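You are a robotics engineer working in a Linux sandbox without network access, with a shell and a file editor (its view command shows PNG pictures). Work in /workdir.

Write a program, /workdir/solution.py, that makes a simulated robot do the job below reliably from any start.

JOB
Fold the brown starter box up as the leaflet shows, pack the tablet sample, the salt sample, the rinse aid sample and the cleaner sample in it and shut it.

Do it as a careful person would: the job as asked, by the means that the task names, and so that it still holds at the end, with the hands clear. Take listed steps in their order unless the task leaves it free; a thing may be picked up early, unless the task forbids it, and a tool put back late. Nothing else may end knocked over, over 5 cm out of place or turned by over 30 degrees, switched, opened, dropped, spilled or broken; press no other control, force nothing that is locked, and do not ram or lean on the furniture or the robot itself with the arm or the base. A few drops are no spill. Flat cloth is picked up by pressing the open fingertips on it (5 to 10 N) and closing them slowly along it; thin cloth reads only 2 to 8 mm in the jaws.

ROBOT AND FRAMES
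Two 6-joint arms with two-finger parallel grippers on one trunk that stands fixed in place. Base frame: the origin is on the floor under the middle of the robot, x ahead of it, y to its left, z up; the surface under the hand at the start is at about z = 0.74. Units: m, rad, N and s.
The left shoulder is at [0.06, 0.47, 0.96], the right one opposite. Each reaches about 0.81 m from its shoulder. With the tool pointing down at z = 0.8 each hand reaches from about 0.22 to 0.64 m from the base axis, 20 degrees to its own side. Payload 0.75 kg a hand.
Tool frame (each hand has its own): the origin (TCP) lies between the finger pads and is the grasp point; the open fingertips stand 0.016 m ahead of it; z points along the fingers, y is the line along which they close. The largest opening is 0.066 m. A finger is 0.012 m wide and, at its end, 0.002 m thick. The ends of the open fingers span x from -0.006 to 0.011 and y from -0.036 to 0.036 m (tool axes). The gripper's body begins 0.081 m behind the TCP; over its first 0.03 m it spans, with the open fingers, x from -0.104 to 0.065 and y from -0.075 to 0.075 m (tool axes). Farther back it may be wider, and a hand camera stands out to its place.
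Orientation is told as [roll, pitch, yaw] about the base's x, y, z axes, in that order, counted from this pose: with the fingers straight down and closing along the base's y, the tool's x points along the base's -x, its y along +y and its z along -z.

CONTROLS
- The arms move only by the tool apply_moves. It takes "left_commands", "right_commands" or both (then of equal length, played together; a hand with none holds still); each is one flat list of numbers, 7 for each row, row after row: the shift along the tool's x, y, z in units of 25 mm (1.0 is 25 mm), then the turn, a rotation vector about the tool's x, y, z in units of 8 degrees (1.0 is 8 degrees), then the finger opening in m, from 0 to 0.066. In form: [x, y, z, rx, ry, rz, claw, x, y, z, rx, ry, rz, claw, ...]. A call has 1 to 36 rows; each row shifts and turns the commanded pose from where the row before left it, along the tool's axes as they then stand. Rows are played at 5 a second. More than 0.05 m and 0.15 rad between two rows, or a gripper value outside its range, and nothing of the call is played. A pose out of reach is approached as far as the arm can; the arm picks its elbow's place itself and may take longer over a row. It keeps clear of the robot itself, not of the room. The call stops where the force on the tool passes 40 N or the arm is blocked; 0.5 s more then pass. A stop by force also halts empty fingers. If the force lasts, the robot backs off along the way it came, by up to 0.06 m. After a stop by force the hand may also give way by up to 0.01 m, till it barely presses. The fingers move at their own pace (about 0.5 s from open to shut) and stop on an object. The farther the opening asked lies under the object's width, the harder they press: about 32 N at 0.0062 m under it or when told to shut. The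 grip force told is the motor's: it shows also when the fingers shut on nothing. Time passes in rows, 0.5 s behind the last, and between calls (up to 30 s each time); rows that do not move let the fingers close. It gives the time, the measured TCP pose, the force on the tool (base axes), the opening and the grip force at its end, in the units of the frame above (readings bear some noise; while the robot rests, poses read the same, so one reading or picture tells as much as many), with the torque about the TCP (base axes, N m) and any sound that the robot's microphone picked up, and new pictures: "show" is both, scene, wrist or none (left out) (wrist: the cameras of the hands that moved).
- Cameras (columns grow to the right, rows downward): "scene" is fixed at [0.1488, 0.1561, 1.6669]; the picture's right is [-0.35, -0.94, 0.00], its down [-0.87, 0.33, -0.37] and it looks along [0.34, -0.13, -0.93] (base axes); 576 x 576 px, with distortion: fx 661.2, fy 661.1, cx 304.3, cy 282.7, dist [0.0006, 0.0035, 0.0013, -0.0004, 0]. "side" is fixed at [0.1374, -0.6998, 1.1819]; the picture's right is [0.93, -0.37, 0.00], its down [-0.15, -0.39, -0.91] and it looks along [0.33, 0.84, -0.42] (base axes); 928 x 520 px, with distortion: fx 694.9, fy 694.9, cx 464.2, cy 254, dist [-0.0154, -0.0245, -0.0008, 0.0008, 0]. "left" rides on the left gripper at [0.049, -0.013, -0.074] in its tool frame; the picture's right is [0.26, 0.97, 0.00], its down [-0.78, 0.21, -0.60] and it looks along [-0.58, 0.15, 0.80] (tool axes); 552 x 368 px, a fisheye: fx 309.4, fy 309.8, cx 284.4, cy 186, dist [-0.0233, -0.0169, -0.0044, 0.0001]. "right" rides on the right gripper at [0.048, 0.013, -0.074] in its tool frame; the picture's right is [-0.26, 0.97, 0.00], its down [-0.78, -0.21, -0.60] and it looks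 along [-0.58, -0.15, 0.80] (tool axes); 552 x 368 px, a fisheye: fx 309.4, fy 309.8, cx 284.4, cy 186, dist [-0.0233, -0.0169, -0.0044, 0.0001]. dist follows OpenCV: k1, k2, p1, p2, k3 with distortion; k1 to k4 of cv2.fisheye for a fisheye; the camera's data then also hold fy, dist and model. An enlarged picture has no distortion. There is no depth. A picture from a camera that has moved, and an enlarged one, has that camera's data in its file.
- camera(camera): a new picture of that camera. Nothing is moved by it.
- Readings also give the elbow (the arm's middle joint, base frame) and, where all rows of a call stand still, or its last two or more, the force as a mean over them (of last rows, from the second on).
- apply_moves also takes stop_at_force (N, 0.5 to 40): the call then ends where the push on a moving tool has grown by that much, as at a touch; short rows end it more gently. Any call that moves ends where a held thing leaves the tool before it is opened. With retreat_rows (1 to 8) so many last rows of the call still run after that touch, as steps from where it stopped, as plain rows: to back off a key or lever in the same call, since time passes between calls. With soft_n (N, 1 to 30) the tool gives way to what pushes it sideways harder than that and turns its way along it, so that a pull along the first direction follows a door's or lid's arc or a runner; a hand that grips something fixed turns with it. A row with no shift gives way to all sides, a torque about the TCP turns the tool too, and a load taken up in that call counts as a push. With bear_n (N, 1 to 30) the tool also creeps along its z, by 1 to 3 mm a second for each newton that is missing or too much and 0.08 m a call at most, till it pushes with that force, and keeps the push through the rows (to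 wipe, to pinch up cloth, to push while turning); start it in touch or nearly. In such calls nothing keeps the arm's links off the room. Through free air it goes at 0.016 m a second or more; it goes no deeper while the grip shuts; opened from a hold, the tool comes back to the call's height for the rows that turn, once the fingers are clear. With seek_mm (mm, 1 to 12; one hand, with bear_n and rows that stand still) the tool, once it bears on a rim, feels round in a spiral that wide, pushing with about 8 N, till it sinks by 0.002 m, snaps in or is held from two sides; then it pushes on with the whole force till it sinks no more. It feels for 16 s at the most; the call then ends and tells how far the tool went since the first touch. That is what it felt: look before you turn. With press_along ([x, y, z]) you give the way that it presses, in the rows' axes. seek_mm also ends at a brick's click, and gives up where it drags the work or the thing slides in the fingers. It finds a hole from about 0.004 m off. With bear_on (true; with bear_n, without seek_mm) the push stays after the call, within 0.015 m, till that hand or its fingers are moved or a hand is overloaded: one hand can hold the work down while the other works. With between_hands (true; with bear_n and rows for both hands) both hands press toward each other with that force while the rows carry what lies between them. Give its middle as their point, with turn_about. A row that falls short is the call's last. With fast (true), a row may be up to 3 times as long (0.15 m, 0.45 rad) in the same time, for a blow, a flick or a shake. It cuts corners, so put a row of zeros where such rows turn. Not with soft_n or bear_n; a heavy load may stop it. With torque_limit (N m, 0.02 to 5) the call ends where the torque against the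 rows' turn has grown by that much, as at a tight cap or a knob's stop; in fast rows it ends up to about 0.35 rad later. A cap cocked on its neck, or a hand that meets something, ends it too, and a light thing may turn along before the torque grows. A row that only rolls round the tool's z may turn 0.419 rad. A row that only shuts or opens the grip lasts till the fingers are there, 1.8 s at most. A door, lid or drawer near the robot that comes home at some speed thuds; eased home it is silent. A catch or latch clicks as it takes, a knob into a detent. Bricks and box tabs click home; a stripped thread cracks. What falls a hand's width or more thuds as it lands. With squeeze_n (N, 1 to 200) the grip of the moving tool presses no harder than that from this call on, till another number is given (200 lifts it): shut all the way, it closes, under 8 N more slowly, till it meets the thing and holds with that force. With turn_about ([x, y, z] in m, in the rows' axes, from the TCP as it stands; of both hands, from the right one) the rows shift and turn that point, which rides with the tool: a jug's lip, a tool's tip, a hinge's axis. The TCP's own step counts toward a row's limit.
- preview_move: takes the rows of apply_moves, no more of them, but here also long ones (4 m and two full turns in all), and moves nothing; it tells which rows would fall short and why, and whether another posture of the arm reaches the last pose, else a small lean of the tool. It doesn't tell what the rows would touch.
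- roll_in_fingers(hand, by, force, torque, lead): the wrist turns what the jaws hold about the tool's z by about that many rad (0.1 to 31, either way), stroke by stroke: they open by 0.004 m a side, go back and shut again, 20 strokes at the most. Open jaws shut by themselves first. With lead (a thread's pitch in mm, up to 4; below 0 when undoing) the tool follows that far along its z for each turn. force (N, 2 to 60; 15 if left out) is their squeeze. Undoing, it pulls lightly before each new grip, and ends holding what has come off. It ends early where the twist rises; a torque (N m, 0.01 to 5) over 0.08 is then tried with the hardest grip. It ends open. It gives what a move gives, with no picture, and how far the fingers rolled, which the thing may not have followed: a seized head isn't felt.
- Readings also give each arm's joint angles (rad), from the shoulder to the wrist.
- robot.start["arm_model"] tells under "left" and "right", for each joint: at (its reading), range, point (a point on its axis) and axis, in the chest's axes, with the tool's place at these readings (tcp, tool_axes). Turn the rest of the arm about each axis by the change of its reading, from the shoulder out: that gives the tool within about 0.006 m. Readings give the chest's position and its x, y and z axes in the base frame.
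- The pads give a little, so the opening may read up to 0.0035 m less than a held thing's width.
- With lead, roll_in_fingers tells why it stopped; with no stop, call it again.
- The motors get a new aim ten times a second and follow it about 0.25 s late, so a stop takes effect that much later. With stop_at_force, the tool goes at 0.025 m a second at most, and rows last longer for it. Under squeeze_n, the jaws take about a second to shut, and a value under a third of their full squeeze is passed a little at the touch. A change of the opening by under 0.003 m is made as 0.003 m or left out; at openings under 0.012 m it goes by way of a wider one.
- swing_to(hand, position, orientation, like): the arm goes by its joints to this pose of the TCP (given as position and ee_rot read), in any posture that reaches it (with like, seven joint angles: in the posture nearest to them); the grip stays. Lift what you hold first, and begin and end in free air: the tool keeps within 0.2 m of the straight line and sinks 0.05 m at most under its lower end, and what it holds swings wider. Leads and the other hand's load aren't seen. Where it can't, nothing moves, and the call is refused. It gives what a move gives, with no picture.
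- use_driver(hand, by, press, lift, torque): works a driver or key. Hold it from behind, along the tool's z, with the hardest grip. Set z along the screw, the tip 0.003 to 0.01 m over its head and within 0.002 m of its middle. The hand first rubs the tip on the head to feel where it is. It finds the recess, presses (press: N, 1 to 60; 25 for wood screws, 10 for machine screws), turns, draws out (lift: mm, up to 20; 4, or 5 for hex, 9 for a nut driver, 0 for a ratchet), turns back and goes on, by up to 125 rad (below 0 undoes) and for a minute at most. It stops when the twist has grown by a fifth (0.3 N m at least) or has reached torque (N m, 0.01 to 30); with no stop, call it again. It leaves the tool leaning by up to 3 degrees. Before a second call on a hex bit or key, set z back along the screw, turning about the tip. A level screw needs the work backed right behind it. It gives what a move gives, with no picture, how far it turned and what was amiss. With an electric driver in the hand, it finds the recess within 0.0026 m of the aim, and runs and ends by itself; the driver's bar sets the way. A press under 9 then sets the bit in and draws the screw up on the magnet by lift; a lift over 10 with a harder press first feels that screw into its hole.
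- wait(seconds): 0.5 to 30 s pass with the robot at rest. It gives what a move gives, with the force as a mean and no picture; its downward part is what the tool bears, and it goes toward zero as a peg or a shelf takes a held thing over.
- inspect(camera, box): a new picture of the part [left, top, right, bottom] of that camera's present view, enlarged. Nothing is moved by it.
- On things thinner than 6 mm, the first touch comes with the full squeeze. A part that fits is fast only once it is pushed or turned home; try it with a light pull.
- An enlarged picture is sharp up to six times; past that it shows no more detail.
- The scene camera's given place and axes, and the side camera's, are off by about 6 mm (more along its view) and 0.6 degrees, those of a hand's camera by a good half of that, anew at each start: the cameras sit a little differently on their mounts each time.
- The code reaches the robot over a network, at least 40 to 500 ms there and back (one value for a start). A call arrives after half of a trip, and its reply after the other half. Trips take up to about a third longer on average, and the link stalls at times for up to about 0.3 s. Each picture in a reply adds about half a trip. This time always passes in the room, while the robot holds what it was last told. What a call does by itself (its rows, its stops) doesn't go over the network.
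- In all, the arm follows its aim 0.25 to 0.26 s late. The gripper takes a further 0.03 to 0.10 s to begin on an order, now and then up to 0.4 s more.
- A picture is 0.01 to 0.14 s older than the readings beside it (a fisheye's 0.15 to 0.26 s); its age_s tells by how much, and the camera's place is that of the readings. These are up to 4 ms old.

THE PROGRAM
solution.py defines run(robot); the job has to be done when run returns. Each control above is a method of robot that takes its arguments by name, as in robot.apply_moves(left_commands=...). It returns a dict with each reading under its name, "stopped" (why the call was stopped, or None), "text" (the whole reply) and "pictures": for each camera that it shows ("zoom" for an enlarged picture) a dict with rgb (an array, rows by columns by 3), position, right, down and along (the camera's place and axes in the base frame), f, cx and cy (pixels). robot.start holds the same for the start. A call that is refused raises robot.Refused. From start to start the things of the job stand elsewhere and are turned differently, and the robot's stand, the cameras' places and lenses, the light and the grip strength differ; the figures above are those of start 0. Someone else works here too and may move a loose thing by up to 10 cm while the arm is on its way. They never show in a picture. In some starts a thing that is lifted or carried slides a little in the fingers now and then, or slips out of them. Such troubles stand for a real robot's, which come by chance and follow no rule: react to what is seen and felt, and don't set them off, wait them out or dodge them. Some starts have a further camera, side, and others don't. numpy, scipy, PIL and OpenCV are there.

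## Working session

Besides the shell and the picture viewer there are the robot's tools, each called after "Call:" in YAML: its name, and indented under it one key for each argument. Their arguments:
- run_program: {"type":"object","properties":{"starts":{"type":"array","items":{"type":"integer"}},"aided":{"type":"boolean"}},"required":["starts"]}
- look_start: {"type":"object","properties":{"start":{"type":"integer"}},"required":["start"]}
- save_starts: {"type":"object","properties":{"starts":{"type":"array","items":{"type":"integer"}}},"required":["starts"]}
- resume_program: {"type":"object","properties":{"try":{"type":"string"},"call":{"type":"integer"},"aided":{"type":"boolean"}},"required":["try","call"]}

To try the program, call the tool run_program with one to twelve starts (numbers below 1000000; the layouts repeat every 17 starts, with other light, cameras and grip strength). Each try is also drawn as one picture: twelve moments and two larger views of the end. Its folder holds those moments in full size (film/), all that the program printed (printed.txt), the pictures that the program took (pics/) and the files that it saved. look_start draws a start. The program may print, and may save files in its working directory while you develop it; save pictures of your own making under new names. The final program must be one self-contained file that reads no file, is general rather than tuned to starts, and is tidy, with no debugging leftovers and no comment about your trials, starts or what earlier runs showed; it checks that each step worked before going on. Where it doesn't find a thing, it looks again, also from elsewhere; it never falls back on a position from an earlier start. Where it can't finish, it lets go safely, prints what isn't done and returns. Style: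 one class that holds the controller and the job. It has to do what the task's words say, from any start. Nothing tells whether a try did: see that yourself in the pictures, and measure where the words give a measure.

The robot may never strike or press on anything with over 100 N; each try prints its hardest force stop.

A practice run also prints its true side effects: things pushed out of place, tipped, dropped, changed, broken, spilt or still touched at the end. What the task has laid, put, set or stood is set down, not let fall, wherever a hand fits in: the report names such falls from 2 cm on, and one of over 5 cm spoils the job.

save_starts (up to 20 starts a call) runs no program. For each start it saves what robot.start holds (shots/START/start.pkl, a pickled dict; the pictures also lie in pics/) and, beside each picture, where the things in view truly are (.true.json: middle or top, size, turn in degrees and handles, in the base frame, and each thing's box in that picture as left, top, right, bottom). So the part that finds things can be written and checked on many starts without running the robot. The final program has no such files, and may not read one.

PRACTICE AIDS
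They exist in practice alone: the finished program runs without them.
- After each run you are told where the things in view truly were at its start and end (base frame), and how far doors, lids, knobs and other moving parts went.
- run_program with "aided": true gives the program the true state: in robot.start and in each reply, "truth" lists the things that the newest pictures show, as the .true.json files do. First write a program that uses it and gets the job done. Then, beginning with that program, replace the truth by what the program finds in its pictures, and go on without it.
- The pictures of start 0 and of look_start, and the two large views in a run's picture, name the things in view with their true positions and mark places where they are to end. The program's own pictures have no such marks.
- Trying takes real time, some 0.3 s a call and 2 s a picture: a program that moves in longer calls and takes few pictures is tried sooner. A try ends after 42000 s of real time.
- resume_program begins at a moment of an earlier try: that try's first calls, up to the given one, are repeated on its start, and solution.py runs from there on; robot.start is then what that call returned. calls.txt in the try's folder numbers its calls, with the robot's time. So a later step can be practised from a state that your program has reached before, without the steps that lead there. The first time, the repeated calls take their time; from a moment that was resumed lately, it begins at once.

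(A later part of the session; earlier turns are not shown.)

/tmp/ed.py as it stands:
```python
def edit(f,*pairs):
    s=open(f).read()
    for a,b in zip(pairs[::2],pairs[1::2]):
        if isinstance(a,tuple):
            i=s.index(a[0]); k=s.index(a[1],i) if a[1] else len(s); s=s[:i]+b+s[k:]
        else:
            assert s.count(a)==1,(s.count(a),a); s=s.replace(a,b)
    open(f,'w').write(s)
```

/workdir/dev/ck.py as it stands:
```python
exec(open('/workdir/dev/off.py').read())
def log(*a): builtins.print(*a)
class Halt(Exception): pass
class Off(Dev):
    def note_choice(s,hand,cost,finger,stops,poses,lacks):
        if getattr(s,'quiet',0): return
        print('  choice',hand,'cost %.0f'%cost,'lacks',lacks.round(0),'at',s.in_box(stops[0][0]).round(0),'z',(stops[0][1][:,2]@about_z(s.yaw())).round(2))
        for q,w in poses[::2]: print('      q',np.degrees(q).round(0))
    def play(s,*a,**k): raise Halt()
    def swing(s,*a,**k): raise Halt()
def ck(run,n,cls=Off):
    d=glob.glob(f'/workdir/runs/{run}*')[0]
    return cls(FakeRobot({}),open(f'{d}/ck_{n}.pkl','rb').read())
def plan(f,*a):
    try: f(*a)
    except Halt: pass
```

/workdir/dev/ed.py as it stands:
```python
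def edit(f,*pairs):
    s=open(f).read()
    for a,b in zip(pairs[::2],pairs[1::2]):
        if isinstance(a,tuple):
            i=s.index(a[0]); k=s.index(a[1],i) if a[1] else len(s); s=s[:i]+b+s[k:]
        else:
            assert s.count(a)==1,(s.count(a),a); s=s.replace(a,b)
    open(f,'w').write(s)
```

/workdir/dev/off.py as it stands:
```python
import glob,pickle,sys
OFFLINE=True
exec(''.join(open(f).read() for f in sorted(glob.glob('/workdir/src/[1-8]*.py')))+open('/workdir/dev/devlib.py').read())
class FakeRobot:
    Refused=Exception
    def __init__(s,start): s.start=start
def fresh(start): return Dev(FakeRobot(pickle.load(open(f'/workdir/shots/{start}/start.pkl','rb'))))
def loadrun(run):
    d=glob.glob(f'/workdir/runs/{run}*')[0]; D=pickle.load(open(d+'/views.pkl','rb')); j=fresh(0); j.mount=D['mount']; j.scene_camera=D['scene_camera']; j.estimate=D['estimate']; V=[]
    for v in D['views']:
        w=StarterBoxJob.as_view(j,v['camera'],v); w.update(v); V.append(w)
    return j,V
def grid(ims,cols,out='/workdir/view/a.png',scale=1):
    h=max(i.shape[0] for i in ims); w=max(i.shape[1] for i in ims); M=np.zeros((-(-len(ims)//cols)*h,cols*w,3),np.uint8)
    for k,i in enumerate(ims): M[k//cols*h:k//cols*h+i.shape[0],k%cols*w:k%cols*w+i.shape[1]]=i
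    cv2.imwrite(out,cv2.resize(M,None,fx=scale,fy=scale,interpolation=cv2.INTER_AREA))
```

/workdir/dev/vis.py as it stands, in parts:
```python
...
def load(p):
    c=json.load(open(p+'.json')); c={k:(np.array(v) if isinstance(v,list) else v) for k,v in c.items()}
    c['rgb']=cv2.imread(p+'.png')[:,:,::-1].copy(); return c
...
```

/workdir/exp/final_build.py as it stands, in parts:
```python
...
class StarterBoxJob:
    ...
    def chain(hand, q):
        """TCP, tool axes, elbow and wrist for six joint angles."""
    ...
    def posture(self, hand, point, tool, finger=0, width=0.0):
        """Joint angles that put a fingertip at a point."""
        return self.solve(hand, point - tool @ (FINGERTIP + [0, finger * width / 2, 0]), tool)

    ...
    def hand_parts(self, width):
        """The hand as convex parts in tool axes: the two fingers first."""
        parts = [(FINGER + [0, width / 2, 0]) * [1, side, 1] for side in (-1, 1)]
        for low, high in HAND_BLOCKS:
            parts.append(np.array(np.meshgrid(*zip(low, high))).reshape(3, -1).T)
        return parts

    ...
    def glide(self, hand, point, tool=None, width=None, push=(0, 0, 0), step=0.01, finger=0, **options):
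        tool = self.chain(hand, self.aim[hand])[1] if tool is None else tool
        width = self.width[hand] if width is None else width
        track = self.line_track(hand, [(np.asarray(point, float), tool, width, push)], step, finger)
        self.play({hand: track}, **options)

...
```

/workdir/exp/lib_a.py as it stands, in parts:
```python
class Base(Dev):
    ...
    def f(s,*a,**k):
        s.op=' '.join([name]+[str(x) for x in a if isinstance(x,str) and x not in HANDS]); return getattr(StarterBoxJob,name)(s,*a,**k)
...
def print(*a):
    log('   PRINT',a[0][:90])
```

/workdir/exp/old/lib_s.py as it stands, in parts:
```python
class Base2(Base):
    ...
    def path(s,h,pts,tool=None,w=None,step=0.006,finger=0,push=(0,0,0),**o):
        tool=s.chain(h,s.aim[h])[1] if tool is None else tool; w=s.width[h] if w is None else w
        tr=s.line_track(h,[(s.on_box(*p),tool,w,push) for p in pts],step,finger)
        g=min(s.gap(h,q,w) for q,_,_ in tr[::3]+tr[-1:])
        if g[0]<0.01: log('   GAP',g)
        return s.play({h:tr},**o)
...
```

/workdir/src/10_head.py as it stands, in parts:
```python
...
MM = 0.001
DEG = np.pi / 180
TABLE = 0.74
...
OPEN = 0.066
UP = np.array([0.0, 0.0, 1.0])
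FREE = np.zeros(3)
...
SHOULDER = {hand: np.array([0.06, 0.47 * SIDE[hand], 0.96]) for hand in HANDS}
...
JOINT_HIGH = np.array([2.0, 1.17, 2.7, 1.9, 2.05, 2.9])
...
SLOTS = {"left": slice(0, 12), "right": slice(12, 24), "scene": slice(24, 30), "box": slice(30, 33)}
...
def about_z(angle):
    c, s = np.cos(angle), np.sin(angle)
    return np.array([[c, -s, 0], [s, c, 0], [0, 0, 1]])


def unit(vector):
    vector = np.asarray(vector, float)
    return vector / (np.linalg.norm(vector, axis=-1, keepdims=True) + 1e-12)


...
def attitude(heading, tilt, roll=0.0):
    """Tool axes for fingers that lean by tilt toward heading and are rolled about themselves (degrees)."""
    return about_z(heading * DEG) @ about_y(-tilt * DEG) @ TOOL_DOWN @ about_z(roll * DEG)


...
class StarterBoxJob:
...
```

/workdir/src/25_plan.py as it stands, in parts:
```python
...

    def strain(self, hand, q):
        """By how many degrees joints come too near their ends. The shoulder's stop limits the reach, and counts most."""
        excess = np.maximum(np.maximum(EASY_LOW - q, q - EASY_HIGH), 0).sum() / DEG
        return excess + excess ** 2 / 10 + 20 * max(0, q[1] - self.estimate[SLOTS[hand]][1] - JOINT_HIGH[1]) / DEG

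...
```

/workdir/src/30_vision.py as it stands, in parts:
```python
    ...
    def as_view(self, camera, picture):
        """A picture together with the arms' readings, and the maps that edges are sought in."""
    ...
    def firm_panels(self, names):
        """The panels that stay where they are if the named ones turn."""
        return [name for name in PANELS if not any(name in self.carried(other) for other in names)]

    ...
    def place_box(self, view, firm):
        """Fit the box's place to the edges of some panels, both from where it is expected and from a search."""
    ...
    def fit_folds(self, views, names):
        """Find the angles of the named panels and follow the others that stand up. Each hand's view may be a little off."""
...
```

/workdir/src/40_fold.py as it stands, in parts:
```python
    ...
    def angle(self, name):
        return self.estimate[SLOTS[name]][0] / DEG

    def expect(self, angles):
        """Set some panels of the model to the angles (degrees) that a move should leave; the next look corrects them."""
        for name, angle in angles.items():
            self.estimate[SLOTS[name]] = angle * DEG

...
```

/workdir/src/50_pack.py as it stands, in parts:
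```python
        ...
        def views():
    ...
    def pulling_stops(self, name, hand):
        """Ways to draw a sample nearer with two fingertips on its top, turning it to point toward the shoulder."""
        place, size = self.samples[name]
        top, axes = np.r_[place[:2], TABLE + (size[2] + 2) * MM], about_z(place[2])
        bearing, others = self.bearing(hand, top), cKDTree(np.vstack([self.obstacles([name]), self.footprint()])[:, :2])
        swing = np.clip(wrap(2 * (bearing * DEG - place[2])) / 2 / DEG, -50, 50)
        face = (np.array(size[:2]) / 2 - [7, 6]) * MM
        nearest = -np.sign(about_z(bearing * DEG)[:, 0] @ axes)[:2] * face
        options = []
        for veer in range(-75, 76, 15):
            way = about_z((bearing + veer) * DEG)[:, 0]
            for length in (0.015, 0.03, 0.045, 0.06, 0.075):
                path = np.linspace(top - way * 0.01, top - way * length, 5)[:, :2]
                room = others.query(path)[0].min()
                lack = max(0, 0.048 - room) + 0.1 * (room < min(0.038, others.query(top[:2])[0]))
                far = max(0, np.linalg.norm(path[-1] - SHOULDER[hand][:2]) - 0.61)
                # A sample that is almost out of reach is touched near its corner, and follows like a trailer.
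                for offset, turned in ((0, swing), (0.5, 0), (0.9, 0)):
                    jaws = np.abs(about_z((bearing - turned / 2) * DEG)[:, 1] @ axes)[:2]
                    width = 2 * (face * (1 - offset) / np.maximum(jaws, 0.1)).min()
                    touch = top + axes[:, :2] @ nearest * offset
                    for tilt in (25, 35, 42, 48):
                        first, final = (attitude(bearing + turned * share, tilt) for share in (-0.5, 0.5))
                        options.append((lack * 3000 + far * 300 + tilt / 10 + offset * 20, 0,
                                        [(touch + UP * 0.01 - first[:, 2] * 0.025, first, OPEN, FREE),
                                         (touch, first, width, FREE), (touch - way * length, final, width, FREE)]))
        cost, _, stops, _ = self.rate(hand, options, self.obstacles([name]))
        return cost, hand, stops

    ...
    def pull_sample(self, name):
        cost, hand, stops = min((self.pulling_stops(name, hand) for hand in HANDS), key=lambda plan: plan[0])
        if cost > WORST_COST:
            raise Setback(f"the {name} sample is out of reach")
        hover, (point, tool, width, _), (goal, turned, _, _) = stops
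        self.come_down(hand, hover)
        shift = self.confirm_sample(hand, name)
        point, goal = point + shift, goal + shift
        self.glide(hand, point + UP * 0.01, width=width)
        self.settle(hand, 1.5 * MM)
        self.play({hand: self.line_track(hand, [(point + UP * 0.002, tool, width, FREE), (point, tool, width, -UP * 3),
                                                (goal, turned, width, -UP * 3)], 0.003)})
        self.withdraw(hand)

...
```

```bash
cd /workdir && export OMP_NUM_THREADS=1 OPENBLAS_NUM_THREADS=1 && grep -n -A8 "^33 " runs/116_start44/log.txt | cut -c1-330; cat > dev/t_reach.py <<'E'
exec(open('/workdir/dev/ck.py').read())
j=ck('116_start44',35); print(j.samples['cleaner'],np.degrees(j.estimate[SLOTS['right']][:6]).round(1))
print([(k['range']) for k in fresh(0).robot.start['arm_model']['right']['joints']] if 'joints' in fresh(0).robot.start['arm_model']['right'] else fresh(0).robot.start['arm_model']['right'])
for z in(0.012,0.02):
  for roll,finger,width in((0,0,0.0),(90,1,0.066),(90,-1,0.066),(180,0,0)):
    out=[]
    for tilt in(42,48,52,56,60,65,70,75):
        best=0
        for r in np.arange(0.6,0.85,0.002):
            tool=attitude(20,tilt,roll); p=SHOULDER['right']+about_z(20*DEG)[:,0]*r; p[2]=TABLE+z
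            q=j.posture('right',p,tool,finger,width)
            if q[1]<1.17 and q[2]>0.42: best=r; Q=q
        tcp,tool,_,_=j.chain('right',Q); body=tcp+np.vstack([part[4:] if len(part)>8 else part for part in j.hand_parts(width)])@tool.T
        out.append('%d:%.0f(%.0f;%.0f,%.0f,%.0f)'%(tilt,best*1e3,(body[:,2].min()-TABLE)*1e3,*np.degrees(Q[[1,2,4]])))
    print(z,roll,finger,*out)
E
python3 dev/t_reach.py
```

```text
37:33 c1109 t1921 pack rinse aid | seen 0.98 [4, 0, 0] =>     
38-   PRINT packing the cleaner sample: the cleaner sample is no longer where it was
39-34 c1118 t1934 pull_sample cleaner | r80 r80 l19 r82 r17 seen 0.00 None =>     
40-   TEXT call 1125 right hand out of reach, : row 1 (row 1: joint 2 at its end (1 is at the shoulder); short by 0.003 m and 0.0 rad)
41-   TEXT call 1126 right hand out of reach, : row 1 (row 1: joint 2 at its end (1 is at the shoulder); short by 0.006 m and 0.0 rad)
42-35 c1130 t1953 pull_sample cleaner | l19 seen 0.92 [7, 2, -1] =>     
43-   TEXT call 1137 right hand out of reach, : row 4 (row 4: joint 2 at its end (1 is at the shoulder); short by 0.006 m and 0.0 rad)
44-   TEXT call 1138 right hand out of reach, : row 1 (row 1: joint 2 at its end (1 is at the shoulder); short by 0.005 m and 0.0 rad)
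45-36 c1142 t1971 pull_sample cleaner | l19 seen 0.93 [9, 3, -1] =>     
(array([ 0.78, -0.2 ,  0.86]), (56, 36, 18)) [-0.2 -0.2  0.   3.  -1.9 -2.6]
{'at': [0.91141, 0.30613, 0.0, 1.33971, 0.00035, 1.51163, 0.90617], 'range': [[-3.05433, 3.05433], [-1.81514, 1.22173], [0.0, 0.0], [0.03491, 3.10669], [-3.05433, 3.05433], [-1.8326, 2.19911], [-3.05433, 3.05433]], 'point': [[0.06, -0.47, -0.0481], [0.06, -0.47, 0.0], [0.06, -0.47, 0.0], [0.1502, -0.3537, 0.2681], [0.2723, -0.1961, 0.2531], [0.3334, -0.1172, 0.2457], [0.3324, -0.1185, 0.1409]], 'axis': [[0.0, 0.0, 1.0], [-0.7904, 0.6126, 0.0], [0.0, 0.0, 0.0], [-0.7904, 0.6126, 0.0], [0.6109, 0.7881, -0.0748], [-0.7903, 0.6127, 0.0003], [-0.0099, -0.0123, -0.9999]], 'slides': [False, False, False, False, False, False, False], 'tcp': [0.3315, -0.1197, 0.0459], 'tool_axes': [[-0.9999, -0.0044, 0.0092], [-0.0045, 0.9999, -0.0122], [-0.0091, -0.0123, -0.9999]]}
0.012 0 0 42:722(34;67,44,27) 48:730(23;67,48,17) 52:736(15;67,50,11) 56:738(8;67,53,4) 60:738(0;67,56,3) 65:736(-9;67,59,11) 70:730(-18;67,64,20) 75:720(-27;67,68,30)
0.012 90 1 42:738(-16;67,49,22) 48:742(-27;67,53,12) 52:742(-33;67,56,5) 56:738(-39;67,60,3) 60:734(-45;67,63,10) 65:724(-53;67,67,19) 70:708(-59;67,73,30) 75:688(-67;67,78,40)
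0.012 90 -1 42:706(28;67,40,31) 48:720(22;67,43,22) 52:728(19;67,45,16) 56:734(15;67,47,10) 60:738(12;67,50,3) 65:740(7;67,54,5) 70:740(3;67,57,14) 75:738(-3;67,60,22)
0.012 180 0 42:724(30;67,45,26) 48:732(13;67,49,16) 52:736(2;67,51,10) 56:738(-9;67,54,3) 60:738(-20;67,57,3) 65:734(-34;67,61,13) 70:728(-47;67,65,22) 75:716(-60;67,69,31)
0.02 0 0 42:724(42;67,43,28) 48:734(31;67,46,19) 52:740(23;67,48,13) 56:742(16;67,51,6) 60:744(8;67,53,0) 65:742(-1;67,57,9) 70:736(-10;67,62,19) 75:726(-19;67,67,28)
0.02 90 1 42:742(-8;67,47,24) 48:746(-19;67,52,14) 52:746(-25;67,55,7) 56:744(-31;67,58,1) 60:740(-37;67,61,8) 65:732(-45;67,65,17) 70:718(-51;67,70,27) 75:698(-59;67,76,38)
0.02 90 -1 42:708(36;67,39,32) 48:722(30;67,42,23) 52:730(27;67,44,17) 56:736(23;66,46,11) 60:742(20;67,48,5) 65:746(15;67,51,3) 70:746(11;67,55,12) 75:742(5;67,59,21)
0.02 180 0 42:726(38;66,44,27) 48:736(21;67,47,18) 52:740(10;67,50,12) 56:742(-1;67,52,5) 60:744(-12;67,54,1) 65:740(-26;67,59,11) 70:734(-39;67,63,20) 75:724(-52;67,67,29)
```

View /workdir/runs/116_start44/film.png

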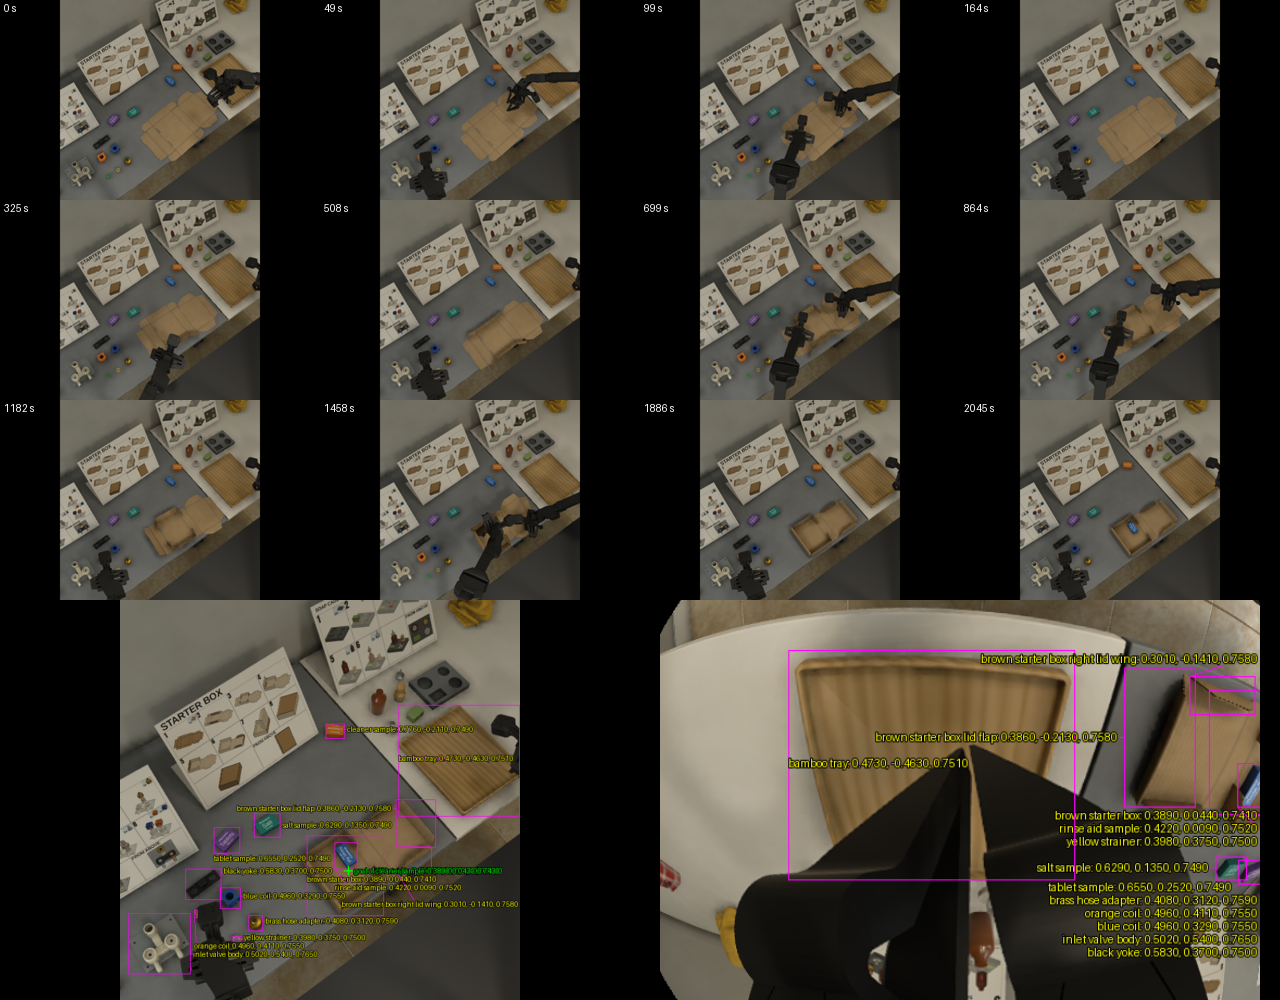

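```bash
cd /workdir && export OMP_NUM_THREADS=1 OPENBLAS_NUM_THREADS=1 && python3 - <<'E'
import sys; sys.path.insert(0,'dev')
from ed import edit
edit('src/50_pack.py','for tilt in (25, 35, 42, 48):','for tilt in (25, 35, 42, 48, 53):',
'''        point, goal = point + shift, goal + shift
''','''        point, goal = point + shift, goal + shift
        while self.overreach(hand, self.posture(hand, point, tool)) > 0:
            point = point + unit((SHOULDER[hand] - point) * [1, 1, 0]) * MM
''')
edit('src/25_plan.py','''    def strain(self, hand, q):
        """By how many degrees joints come too near their ends. The shoulder's stop limits the reach, and counts most."""
''','''    def overreach(self, hand, q):
        """By how many degrees the shoulder would pass its stop, which is what limits the reach."""
        return max(0, q[1] - self.estimate[SLOTS[hand]][1] - JOINT_HIGH[1]) / DEG

    def strain(self, hand, q):
        """By how many degrees joints come too near their ends."""
''','20 * max(0, q[1] - self.estimate[SLOTS[hand]][1] - JOINT_HIGH[1]) / DEG','20 * self.overreach(hand, q)')
E
cat > /tmp/t.py <<'E'
exec(open('/workdir/dev/ck.py').read())
j=ck('116_start44',34); print(j.samples['cleaner'])
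c,h,st=j.pulling_stops('cleaner','right'); print(c,[ (p.round(3),round(w,3)) for p,_,w,_ in st], np.degrees(j.posture(h,st[1][0],st[1][1])).round(1))
E
python3 /tmp/t.py; sed -n 6,10p runs/116_start35/log.txt | cut -c1-250; ls dev; sed -n 1,30p dev/t_fb.py
```

```text
(array([ 0.78, -0.2 ,  0.87]), (56, 36, 18))
  choice right cost 123 lacks [0. 0. 0. 0.] at [-348.  264.   45.] z [-0.75 -0.28 -0.6 ]
      q [21. 60. 59. -0.  8.  0.]
      q [  24.   57.   71. -100.    3.  102.]
122.71967685014143 [(array([ 0.74, -0.21,  0.79]), 0.066), (array([ 0.76, -0.21,  0.76]), np.float64(0.003)), (array([ 0.7 , -0.2 ,  0.76]), np.float64(0.003))] [20.7 67.8 47.1 -0.1 12.2  0.1]
 5 c212 t335 fold_over side+ | held side+148 ear+-29 rear+-29 => side+118 ear+-45    ERR side++25 ear+-9 rear++36
 6 c231 t372 drag |  =>  @369,38,-180   
 7 c250 t400 drag |  =>  @354,35,-180   
 8 c289 t459 tilt_box side- | held side+78 top side+78 ear+-36 => side+78    
 9 c330 t525 tilt_box side- | l42[0, 21, 0, 0] held side+80 side-39 top side-39 ear+-36 back8 rear+-36 wing-12 => side-16    
brief.py
ck.py
devlib.py
ed.py
fb.py
fball.py
fbsum.py
final.py
fits.pkl
kin.py
last.sh
lib0.py
lib1.py
logs.sh
mk.py
mont.py
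new_fit.py
off.py
rect.py
t.py
t2.py
t3.py
t4.py
t5.py
t_cl.py
t_ear.py
t_edge.py
t_edge2.py
t_fb.py
t_in.py
t_pk.py
t_pry.py
t_rb.py
t_reach.py
t_v.py
tr.py
vis.py
exec(open('/workdir/dev/off.py').read())
import time
rows=[]
for run in sys.argv[1:]:
  D=pickle.load(open(f'/workdir/runs/{run}/views.pkl','rb')); j=fresh(0); j.mount=D['mount']; j.scene_camera=D['scene_camera']
  v=D['views'][0]; j.shades=pickle.load(open(sorted(glob.glob(f'/workdir/runs/{run}/ck_*'))[0],'rb'))['shades']
  for k,c in enumerate(D['checks']):
    if not c['op'].startswith(('shut','raise_b','roll')): continue
    v0=D['views'][c['views'][0]]
    if run=='112_start15' and c['op'].startswith('shut'): v0=[v for v in D['views'] if v['n'] in(1398,1462) and v['n']<v0['n']+1][-1]
    v=StarterBoxJob.as_view(j,'scene',v0); v.update(v0); j.estimate=c['before'].copy(); o=[]; T=v0['T']['box']
    for sh in j.shapes(c['names']):
        j.estimate=sh.copy(); a=j.place_box(v,j.firm_panels(c['names'])); o.append('%.2f %s'%(a,((j.estimate[30:32]-T['centre'][:2])*1e3).round().astype(int).tolist()))
    print(run,c['op'],' | '.join(o))
```

```bash
cd /workdir && export OMP_NUM_THREADS=1 OPENBLAS_NUM_THREADS=1 && python3 - <<'E'
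import sys; sys.path.insert(0,'dev')
from ed import edit
edit('src/50_pack.py','''                        first, final = (attitude(bearing + turned * share, tilt) for share in (-0.5, 0.5))
''','''                        first = attitude(bearing - turned / 2, tilt)
                        above, final = (attitude(bearing + turned * share, min(tilt, 42)) for share in (-0.5, 0.5))
''','(touch + UP * 0.01 - first[:, 2] * 0.025, first, OPEN, FREE)','(touch + UP * 0.01 - above[:, 2] * 0.03, above, OPEN, FREE)',
'self.glide(hand, point + UP * 0.01, width=width)','self.glide(hand, point + UP * 0.01, tool, width)')
E
python3 /tmp/t.py; cat > dev/t_side.py <<'E'
exec(open('/workdir/dev/off.py').read())
for d in sorted(glob.glob('/workdir/runs/11[56]*'))[int(sys.argv[1])::2]:
  D=pickle.load(open(d+'/views.pkl','rb')); j=fresh(0); j.mount=D['mount']; j.scene_camera=D['scene_camera']
  j.shades=pickle.load(open(d+'/ck_0.pkl','rb'))['shades']
  for c in D['checks']:
    if not c['op'].startswith('fold_over side'): continue
    V=[]
    for i in c['views']:
        v0=D['views'][i]; v=StarterBoxJob.as_view(j,v0['camera'],v0); v.update(v0); v['hidden']=None; V.append(v)
    o=[]
    for ears in(0,-22):
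        j.estimate=c['before'].copy()
        if ears: j.expect({n:ears for n in c['names'][1:]})
        j.place_box(V[0],j.firm_panels(c['names'])); StarterBoxJob.fit_folds(j,V,c['names'])
        o.append([round(j.angle(n)-c['truth'][SLOTS[n]][0]/DEG) for n in c['names']])
    print(d[-11:],c['op'][10:],[round(c['truth'][SLOTS[n]][0]/DEG) for n in c['names']],o,flush=True)
E
(timeout 550 python3 dev/t_side.py 0 > /tmp/a0 & timeout 550 python3 dev/t_side.py 1 > /tmp/a1; wait); cat /tmp/a0 /tmp/a1 | sort | tr -d ' ' | cut -c10- | tr '\n' ' '
```

```text
(array([ 0.78, -0.2 ,  0.87]), (56, 36, 18))
  choice right cost 116 lacks [0. 0. 0. 0.] at [-348.  264.   52.] z [-0.63 -0.24 -0.74]
      q [21. 63. 44. -0. 31.  0.]
      q [21. 54. 70. -0. 14.  0.]
115.61899886996721 [(array([ 0.74, -0.21,  0.79]), 0.066), (array([ 0.76, -0.21,  0.76]), np.float64(0.003)), (array([ 0.69, -0.23,  0.76]), np.float64(0.003))] [20.7 67.8 47.1 -0.1 12.2  0.1]
17side+[18,1,0][[1,0,0],[1,0,0]] 17side+[94,-41,-41][[-1,1,0],[0,1,0]] 17side-[86,-9,-9][[1,0,0],[1,0,0]] 21side+[93,-36,-36][[-1,1,0],[-1,1,0]] 21side-[87,-12,-12][[1,0,0],[1,0,0]] 22side+[87,-13,-13][[1,0,0],[1,0,0]] 22side-[94,-41,-41][[-1,0,1],[-1,0,1]] 24side+[92,-32,-32][[-1,0,1],[-1,0,1]] 24side-[86,-12,-12][[1,0,0],[1,0,0]] 29side+[87,-12,-12][[-1,0,1],[-1,0,1]] 29side-[87,-12,-12][[1,0,0],[1,0,0]] 31side+[91,-28,-28][[-1,0,1],[-1,0,1]] 31side-[88,-15,-15][[1,0,0],[1,0,0]] 32side+[93,-37,-37][[-1,0,0],[-1,0,0]] 32side-[87,-12,-12][[1,0,0],[1,0,0]] 33side+[87,-14,-14][[1,0,0],[1,0,0]] 33side-[90,-23,-23][[-1,0,1],[-1,0,1]] 35side+[93,-36,-36][[25,-9,36],[-1,0,1]] 35side-[86,-11,-11][[1,0,0],[1,0,0]] 36side+[89,-19,-19][[-1,0,0],[-1,0,0]] 36side-[87,-13,-13][[1,0,0],[1,0,0]] 37side+[88,-15,-15][[-1,0,0],[-1,0,0]] 37side-[86,-11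,-11][[1,0,0],[1,0,0]] 40side+[93,-37,-37][[-1,0,0],[-1,0,0]] 40side-[85,-8,-8][[1,0,0],[1,0,0]] 42side+[93,-36,-36][[-1,0,1],[-1,0,1]] 42side-[86,-11,-11][[1,0,0],[1,0,0]] 43side+[88,-16,-16][[1,0,0],[1,0,0]] 43side-[93,-36,-36][[-1,0,1],[-1,0,1]] 44side+[91,-29,-29][[-1,0,1],[-1,0,1]] 44side-[85,-8,-8][[1,0,0],[1,0,0]] 45side+[87,-13,-13][[-1,0,0],[-1,0,0]] 45side-[87,-14,-14][[1,0,0],[1,0,0]] 47side+[88,-15,-15][[-1,1,0],[-1,0,0]] 47side-[87,-13,-13][[1,0,0],[1,0,0]] 48side+[91,-29,-29][[-1,0,1],[-1,0,1]] 48side-[87,-12,-12][[1,0,0],[1,0,0]] 
```

```bash
cd /workdir && ls && wc -l src/* && cat dev/final.py && cat dev/mk.py
```

```text
dev
exp
pics
runs
shots
solution.py
src
start0
view
   194 src/10_head.py
   202 src/20_arm.py
   152 src/25_plan.py
   523 src/30_vision.py
   125 src/35_things.py
   459 src/40_fold.py
   199 src/50_pack.py
   194 src/60_job.py
  2048 total
"""Builds the clean solution.py"""
import glob,re,ast
src=''.join(open(f).read() for f in sorted(glob.glob('/workdir/src/[1-8]*.py')))
src=re.sub(r'\n    def note_\w+\([^)]*\):\n        pass\n','',src)
src=re.sub(r' *self\.note_\w+\(.*\)\n','',src)
src=src.replace(', targets=targets, kinds=kinds, rows=rows)',')').replace(', view=view, targets=targets)',', view=view)')
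src=src.replace('''            lacks = np.max([self.crowding(hand, q, width, card, arm) for q, width in poses], 0)
            if cost + 2 * lacks.sum() < best[0]:
                best = cost + 2 * lacks.sum(), finger, stops, poses, lacks
        return best[:4]''','''            cost += 2 * np.max([self.crowding(hand, q, width, card, arm) for q, width in poses], 0).sum()
            if cost < best[0]:
                best = cost, finger, stops, poses
        return best''')
src=src.rstrip('\n')+'\n\n\ndef run(robot):\n    StarterBoxJob(robot).work()\n'
tree=ast.parse(src)
assert 'note_' not in src and 'lacks\n' not in src.split('def rate')[1].split('def choose')[0]
names=[n.name for n in ast.walk(tree) if isinstance(n,(ast.FunctionDef,ast.ClassDef))]+re.findall(r'^([A-Z_]+)(?:,| =)',src,re.M)+re.findall(r'self\.(\w+) =',src)+re.findall(r'import (\w+)',src)
print('unused:',sorted({n for n in names if len(re.findall(r'\b'+n+r'\b',src))<2 and n!='run' and n!='__init__'}))
for f in ast.walk(tree):
    if isinstance(f,ast.FunctionDef):
        st={n.id for n in ast.walk(f) if isinstance(n,ast.Name) and isinstance(n.ctx,ast.Store)}|{a.arg for a in f.args.args}
        ld={n.id for n in ast.walk(f) if isinstance(n,ast.Name) and isinstance(n.ctx,ast.Load)}
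        if st-ld-{'_','self'}: print('  unused in',f.name,st-ld-{'_','self'})
print(len(src.splitlines()),'lines; longest',max(map(len,src.splitlines())),'; over 130:',sum(len(l)>130 for l in src.splitlines()))
open('/workdir/solution.py','w').write(src); open('/workdir/exp/final_build.py','w').write(src)
"""mk.py exp.py [run_dir checkpoint]: builds solution.py for a practice run"""
import sys,glob,pickle,base64,zlib
src=''.join(open(f).read() for f in sorted(glob.glob('src/[1-8]*.py')))+open('dev/devlib.py').read()+''.join(open(f).read() for f in sorted(glob.glob('exp/lib_*.py')))+open(sys.argv[1]).read()
st='None'
if len(sys.argv)>2:
    d=glob.glob(f'runs/{sys.argv[2]}'+('' if '_' in sys.argv[2] else '*'))[0]; b=open(f'{d}/ck_{sys.argv[3]}.pkl','rb').read(); st=f'__import__("base64").b64decode({base64.b64encode(b)!r})'
    print('resume',d,'call',pickle.loads(b)['_n'])
src+=f'\ndef run(robot): devrun(robot,Exp,{st})\n'
compile(src,'s','exec'); open('solution.py','w').write(src)
```

```bash
cd /workdir && cat src/60_job.py
```

```text
    # ------------------------------------------------------------------ the job

    def attempt(self, *what):
        """How often something has been tried before; it counts as tried once more."""
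        self.tries[what] += 1
        self.last_try = what
        return self.tries[what] - 1

    def stayed_down(self, name):
        return self.last_try == ("fold", name) and self.angle(name) < 25

    def lies_flat(self, name):
        """Whether a panel's crease has to be broken, or broken further, before its edge can be lifted."""
        return self.angle(name) < 9 or self.stayed_down(name)

    def persist(self, what, done, act, *details, moves=14):
        """Make one move after another, with a look after each, till the step is seen to be done."""
        for _ in range(moves):
            if done():
                return
            try:
                act(*details)
            except (Setback, self.robot.Refused) as setback:
                print(f"{what}: {setback}")
                self.back_off()
            self.check()
        if not done():
            raise Unfinished(what)

    def better_place(self, x, y, front_room, lid_room, slack=0.012, inset=0.05):
        """A place for the box, square to the robot and near x, y (y toward its front); None if the box lies about there.

        It leaves some room beyond both ends, and its middle lies at least by the inset within the table's edge."""
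        side, place = self.near(), self.estimate[SLOTS["box"]]
        x = max(x, self.table_edge + inset + 0.005)
        beside = side * self.clutter[np.abs(self.clutter[:, 0] - x) < 0.14, 1]
        low, high = beside[beside < -0.1].max(initial=-1) + lid_room, beside[beside > 0.1].min(initial=1) - front_room
        low, high = min(low, (low + high) / 2), max(high, (low + high) / 2)
        goal = np.array([x, side * np.clip(y, low, high), np.pi * (side > 0)])
        if (abs(place[0] - x) < slack and abs(place[1] - goal[1]) < 2 * slack and abs(wrap(place[2] - goal[2])) < 7.5 * slack
                and low - slack < side * place[1] < high + slack and place[0] > self.table_edge + inset):
            return None
        return goal

    def bring(self, *where, **limits):
        """Slide the box to a better place, if there is one, and tell whether there was."""
        goal = self.better_place(*where, **limits)
        if goal is not None:
            on_lid = next((y for y in (175, 155, 135) if self.on_box(0, y, 0)[0] > self.table_edge + 0.015), 95)
            self.drag(goal, {self.front_hand(): (0, -90 if self.angle("front") < 5 else 10), self.lid_hand(): (0, on_lid)})
        return goal is not None

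    def pry_side(self, name):
        """Break the first side's crease by lifting the opposite side's edge, with the hand that reaches it best."""
        sign, plans = (1 if name.endswith("+") else -1), []
        for hand, end in ((self.front_hand(), -1), (self.lid_hand(), 1)):
            hinge, edge = self.on_box(sign * 91.5, end * 45, 0), self.on_box(-sign * 136.5, end * 45, 0)
            spots = [(beside / 4, (sign * 99, end * (45 - beside))) for beside in (0, 15, 30)]
            plans.append((self.prying_stops(hand, hinge, edge, 38)[0], hand, hinge, edge, spots))
        self.doubtful = ["side+", "side-"]
        self.pry(*min(plans, key=lambda plan: plan[0])[1:], 38, (3.8, 4.5, 3.2)[self.attempt("crack", name) % 3])
        self.expect({name: 13})

    def raise_side(self, name, x):
        sign, opposite = (1, "side-") if name.endswith("+") else (-1, "side+")
        first = self.lies_flat(name) and self.angle(opposite) < 60
        if first:
            x = max(np.clip(self.on_box(0, 0, 0)[0], 0.37, 0.385), self.table_edge + BEARING_INSET)
            if not self.bring(x, 0.035 + max(0, x - 0.385), 0.22, 0.3, inset=BEARING_INSET):
                self.pry_side(name)
            return
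        if self.bring(x, 0.035, 0.22, 0.3):
            return
        if self.lies_flat(name):
            return self.tilt_box(name, 35, [opposite], min(38 + 4 * self.attempt("crack", name), 48))
        spots = [(abs(y + 10) / 8 + abs(x - 30) / 30, (-sign * x, y)) for x in (0, 25) for y in (-20, 0, 20, 40)]
        self.fold_over(self.front_hand(), name, -35, self.on_panel(name, sign * 136.5, -35),
                       min(160 + 6 * self.attempt("fold", name), 175), spots)

    def turn_ear(self, name, x):
        hand, end = (self.front_hand(), -1) if name.startswith("ear") else (self.lid_hand(), 1)
        if not self.bring(x, 0.01, 0.22, 0.3):
            spots = [(abs(y) / 20 + abs(x) / 30, (x, -end * y)) for x in (-25, 0, 25) for y in (0, 20, 40)]
            self.fold_ear(hand, name, spots, min(140 + 5 * end + 8 * self.attempt("fold", name), 155))

    def close_front(self):
        hand = self.front_hand()
        raised = self.is_rolled(70) or self.angle("front") > 30
        if self.bring(0.395, 0.01, 0.22, 0.3, 0.03 if raised else 0.012, inset=0.1):
            return
        if raised:
            self.attempt("roll")
            self.roll_front()
        elif self.on_panel("inner", 0, -165.5)[2] < TABLE + 0.0095 or self.stayed_down("front"):
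            self.doubtful = ["front", "top"]
            self.pry(hand, self.on_box(0, -71.5, 0), self.on_box(0, -165.5, 0),
                     [(abs(y - 10) / 8, (0, y)) for y in range(0, 41, 10)], 34, (6, 7, 5)[self.attempt("crack", "front") % 3])
            self.expect({"front": 8})
        else:
            self.attempt("fold", "front")
            self.fold_over(hand, "front", 0, self.on_panel("inner", 0, -165.5), 100,
                           [(abs(y + 10) / 8, (0, y)) for y in range(-10, 31, 10)], 4)

    def front_is_closed(self):
        return self.angle("front") > 80 and self.is_rolled(165) and (self.clicks >= 2 or self.tries["roll",] > 4)

    def raise_wing(self, name, x):
        sign, hand = (1 if name.endswith("+") else -1), self.lid_hand()
        if self.bring(x, 0.07, 0.095, 0.335, inset=BEARING_INSET - 0.005 if sign == self.near() else 0.05):
            return
        if self.lies_flat(name):
            return self.tilt_box(name, 190, ["side-" if sign > 0 else "side+"], min(42 + 3 * self.attempt("crack", name), 48))
        spots = [(abs(x - 20) / 10 + abs(y - 170) / 15, (-sign * x, y)) for x in (-20, 0, 25, 50) for y in range(130, 176, 15)]
        self.fold_over(hand, name, 196, self.on_panel(name, sign * 124.5, 196),
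                       min(163 + 8 * self.attempt("fold", name), 180), spots)

    def raise_flap(self):
        """The flap is left short of square: its spring against the front wall is what holds the lid shut."""
        hand = self.lid_hand()
        if self.bring(0.385, 0.055, 0.095, 0.335):
            return
        if self.lies_flat("flap"):
            return self.tilt_box("flap", 0, ["side+", "side-"], min(40 + 3 * self.attempt("crack", "flap"), 46))
        spots = [(abs(x) / 10 + abs(y - 180) / 15, (x, y)) for x in (-25, 0, 25) for y in range(130, 176, 15)]
        self.fold_over(hand, "flap", 0, self.on_panel("flap", 0, 286),
                       min(115 + 8 * self.attempt("fold", "flap"), 135), spots, 4)

    def pack_sample(self, name):
        try:
            if name in self.samples:
                self.pack(name)
        except (Setback, self.robot.Refused) as setback:
            print(f"packing the {name} sample: {setback}")
            self.back_off()
        self.find_sample(name)

    def is_shut(self, least):
        return self.angle("back") + self.angle("lid") > least

    def close_lid(self):
        if self.is_shut(150):
            self.attempt("press")
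            self.press_lid()
        elif self.angle("back") > 22:
            self.shut_lid()
        else:
            self.fill()
            self.raise_back(70)

    def survey_table(self):
        for name in SAMPLES:
            self.find_sample(name)
        view = self.look("scene")
        self.find_table_edge(view)
        self.map_clutter(view)

    def fold_tray(self):
        near, far = ("+", "-")[::self.near()]
        for name, x in (("side" + near, 0.42), ("side" + far, 0.355)):
            self.persist("raising the side walls", lambda: self.angle(name) > 85, self.raise_side, name, x)
        for name, x in (("ear" + far, 0.355), ("rear" + far, 0.355), ("ear" + near, 0.412), ("rear" + near, 0.412)):
            self.persist("turning the ears in", lambda: self.angle(name) > 62, self.turn_ear, name, x)
        self.persist("rolling the front wall over", self.front_is_closed, self.close_front)

    def fold_lid(self):
        near, far = ("+", "-")[::self.near()]
        for name, x in (("wing" + near, 0.4), ("wing" + far, 0.365)):
            self.persist("raising the lid's wings", lambda: self.angle(name) > 89, self.raise_wing, name, x)
        self.persist("raising the lid's flap", lambda: self.angle("flap") > 50, self.raise_flap)
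        where = 0.382, 0.055, 0.095, 0.28, 0.014
        self.persist("sliding the box within reach", lambda: self.better_place(*where) is None, self.bring, *where)

    def fill(self):
        self.survey_table()
        for name in SAMPLES:
            self.persist(f"packing the {name} sample", lambda: self.is_packed(name), self.pack_sample, name)

    def shut(self):
        self.persist("shutting the lid", lambda: self.is_shut(171 if self.last_try == ("press",) else 177),
                     self.close_lid, moves=8)

    def work(self):
        stages = [("finding the blank", self.calibrate), ("finding the samples", self.survey_table),
                  ("folding the tray", self.fold_tray), ("folding the lid's wings and flap", self.fold_lid),
                  ("packing the samples", self.fill), ("shutting the box", self.shut)]
        for number, (_, stage) in enumerate(stages):
            try:
                stage()
            except (Unfinished, Setback, self.robot.Refused) as trouble:
                self.back_off()
                print(f"Gave up at {trouble}. Not done: {', '.join(what for what, _ in stages[number:])}.")
                return
        print("The box is folded, packed and shut.")
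```

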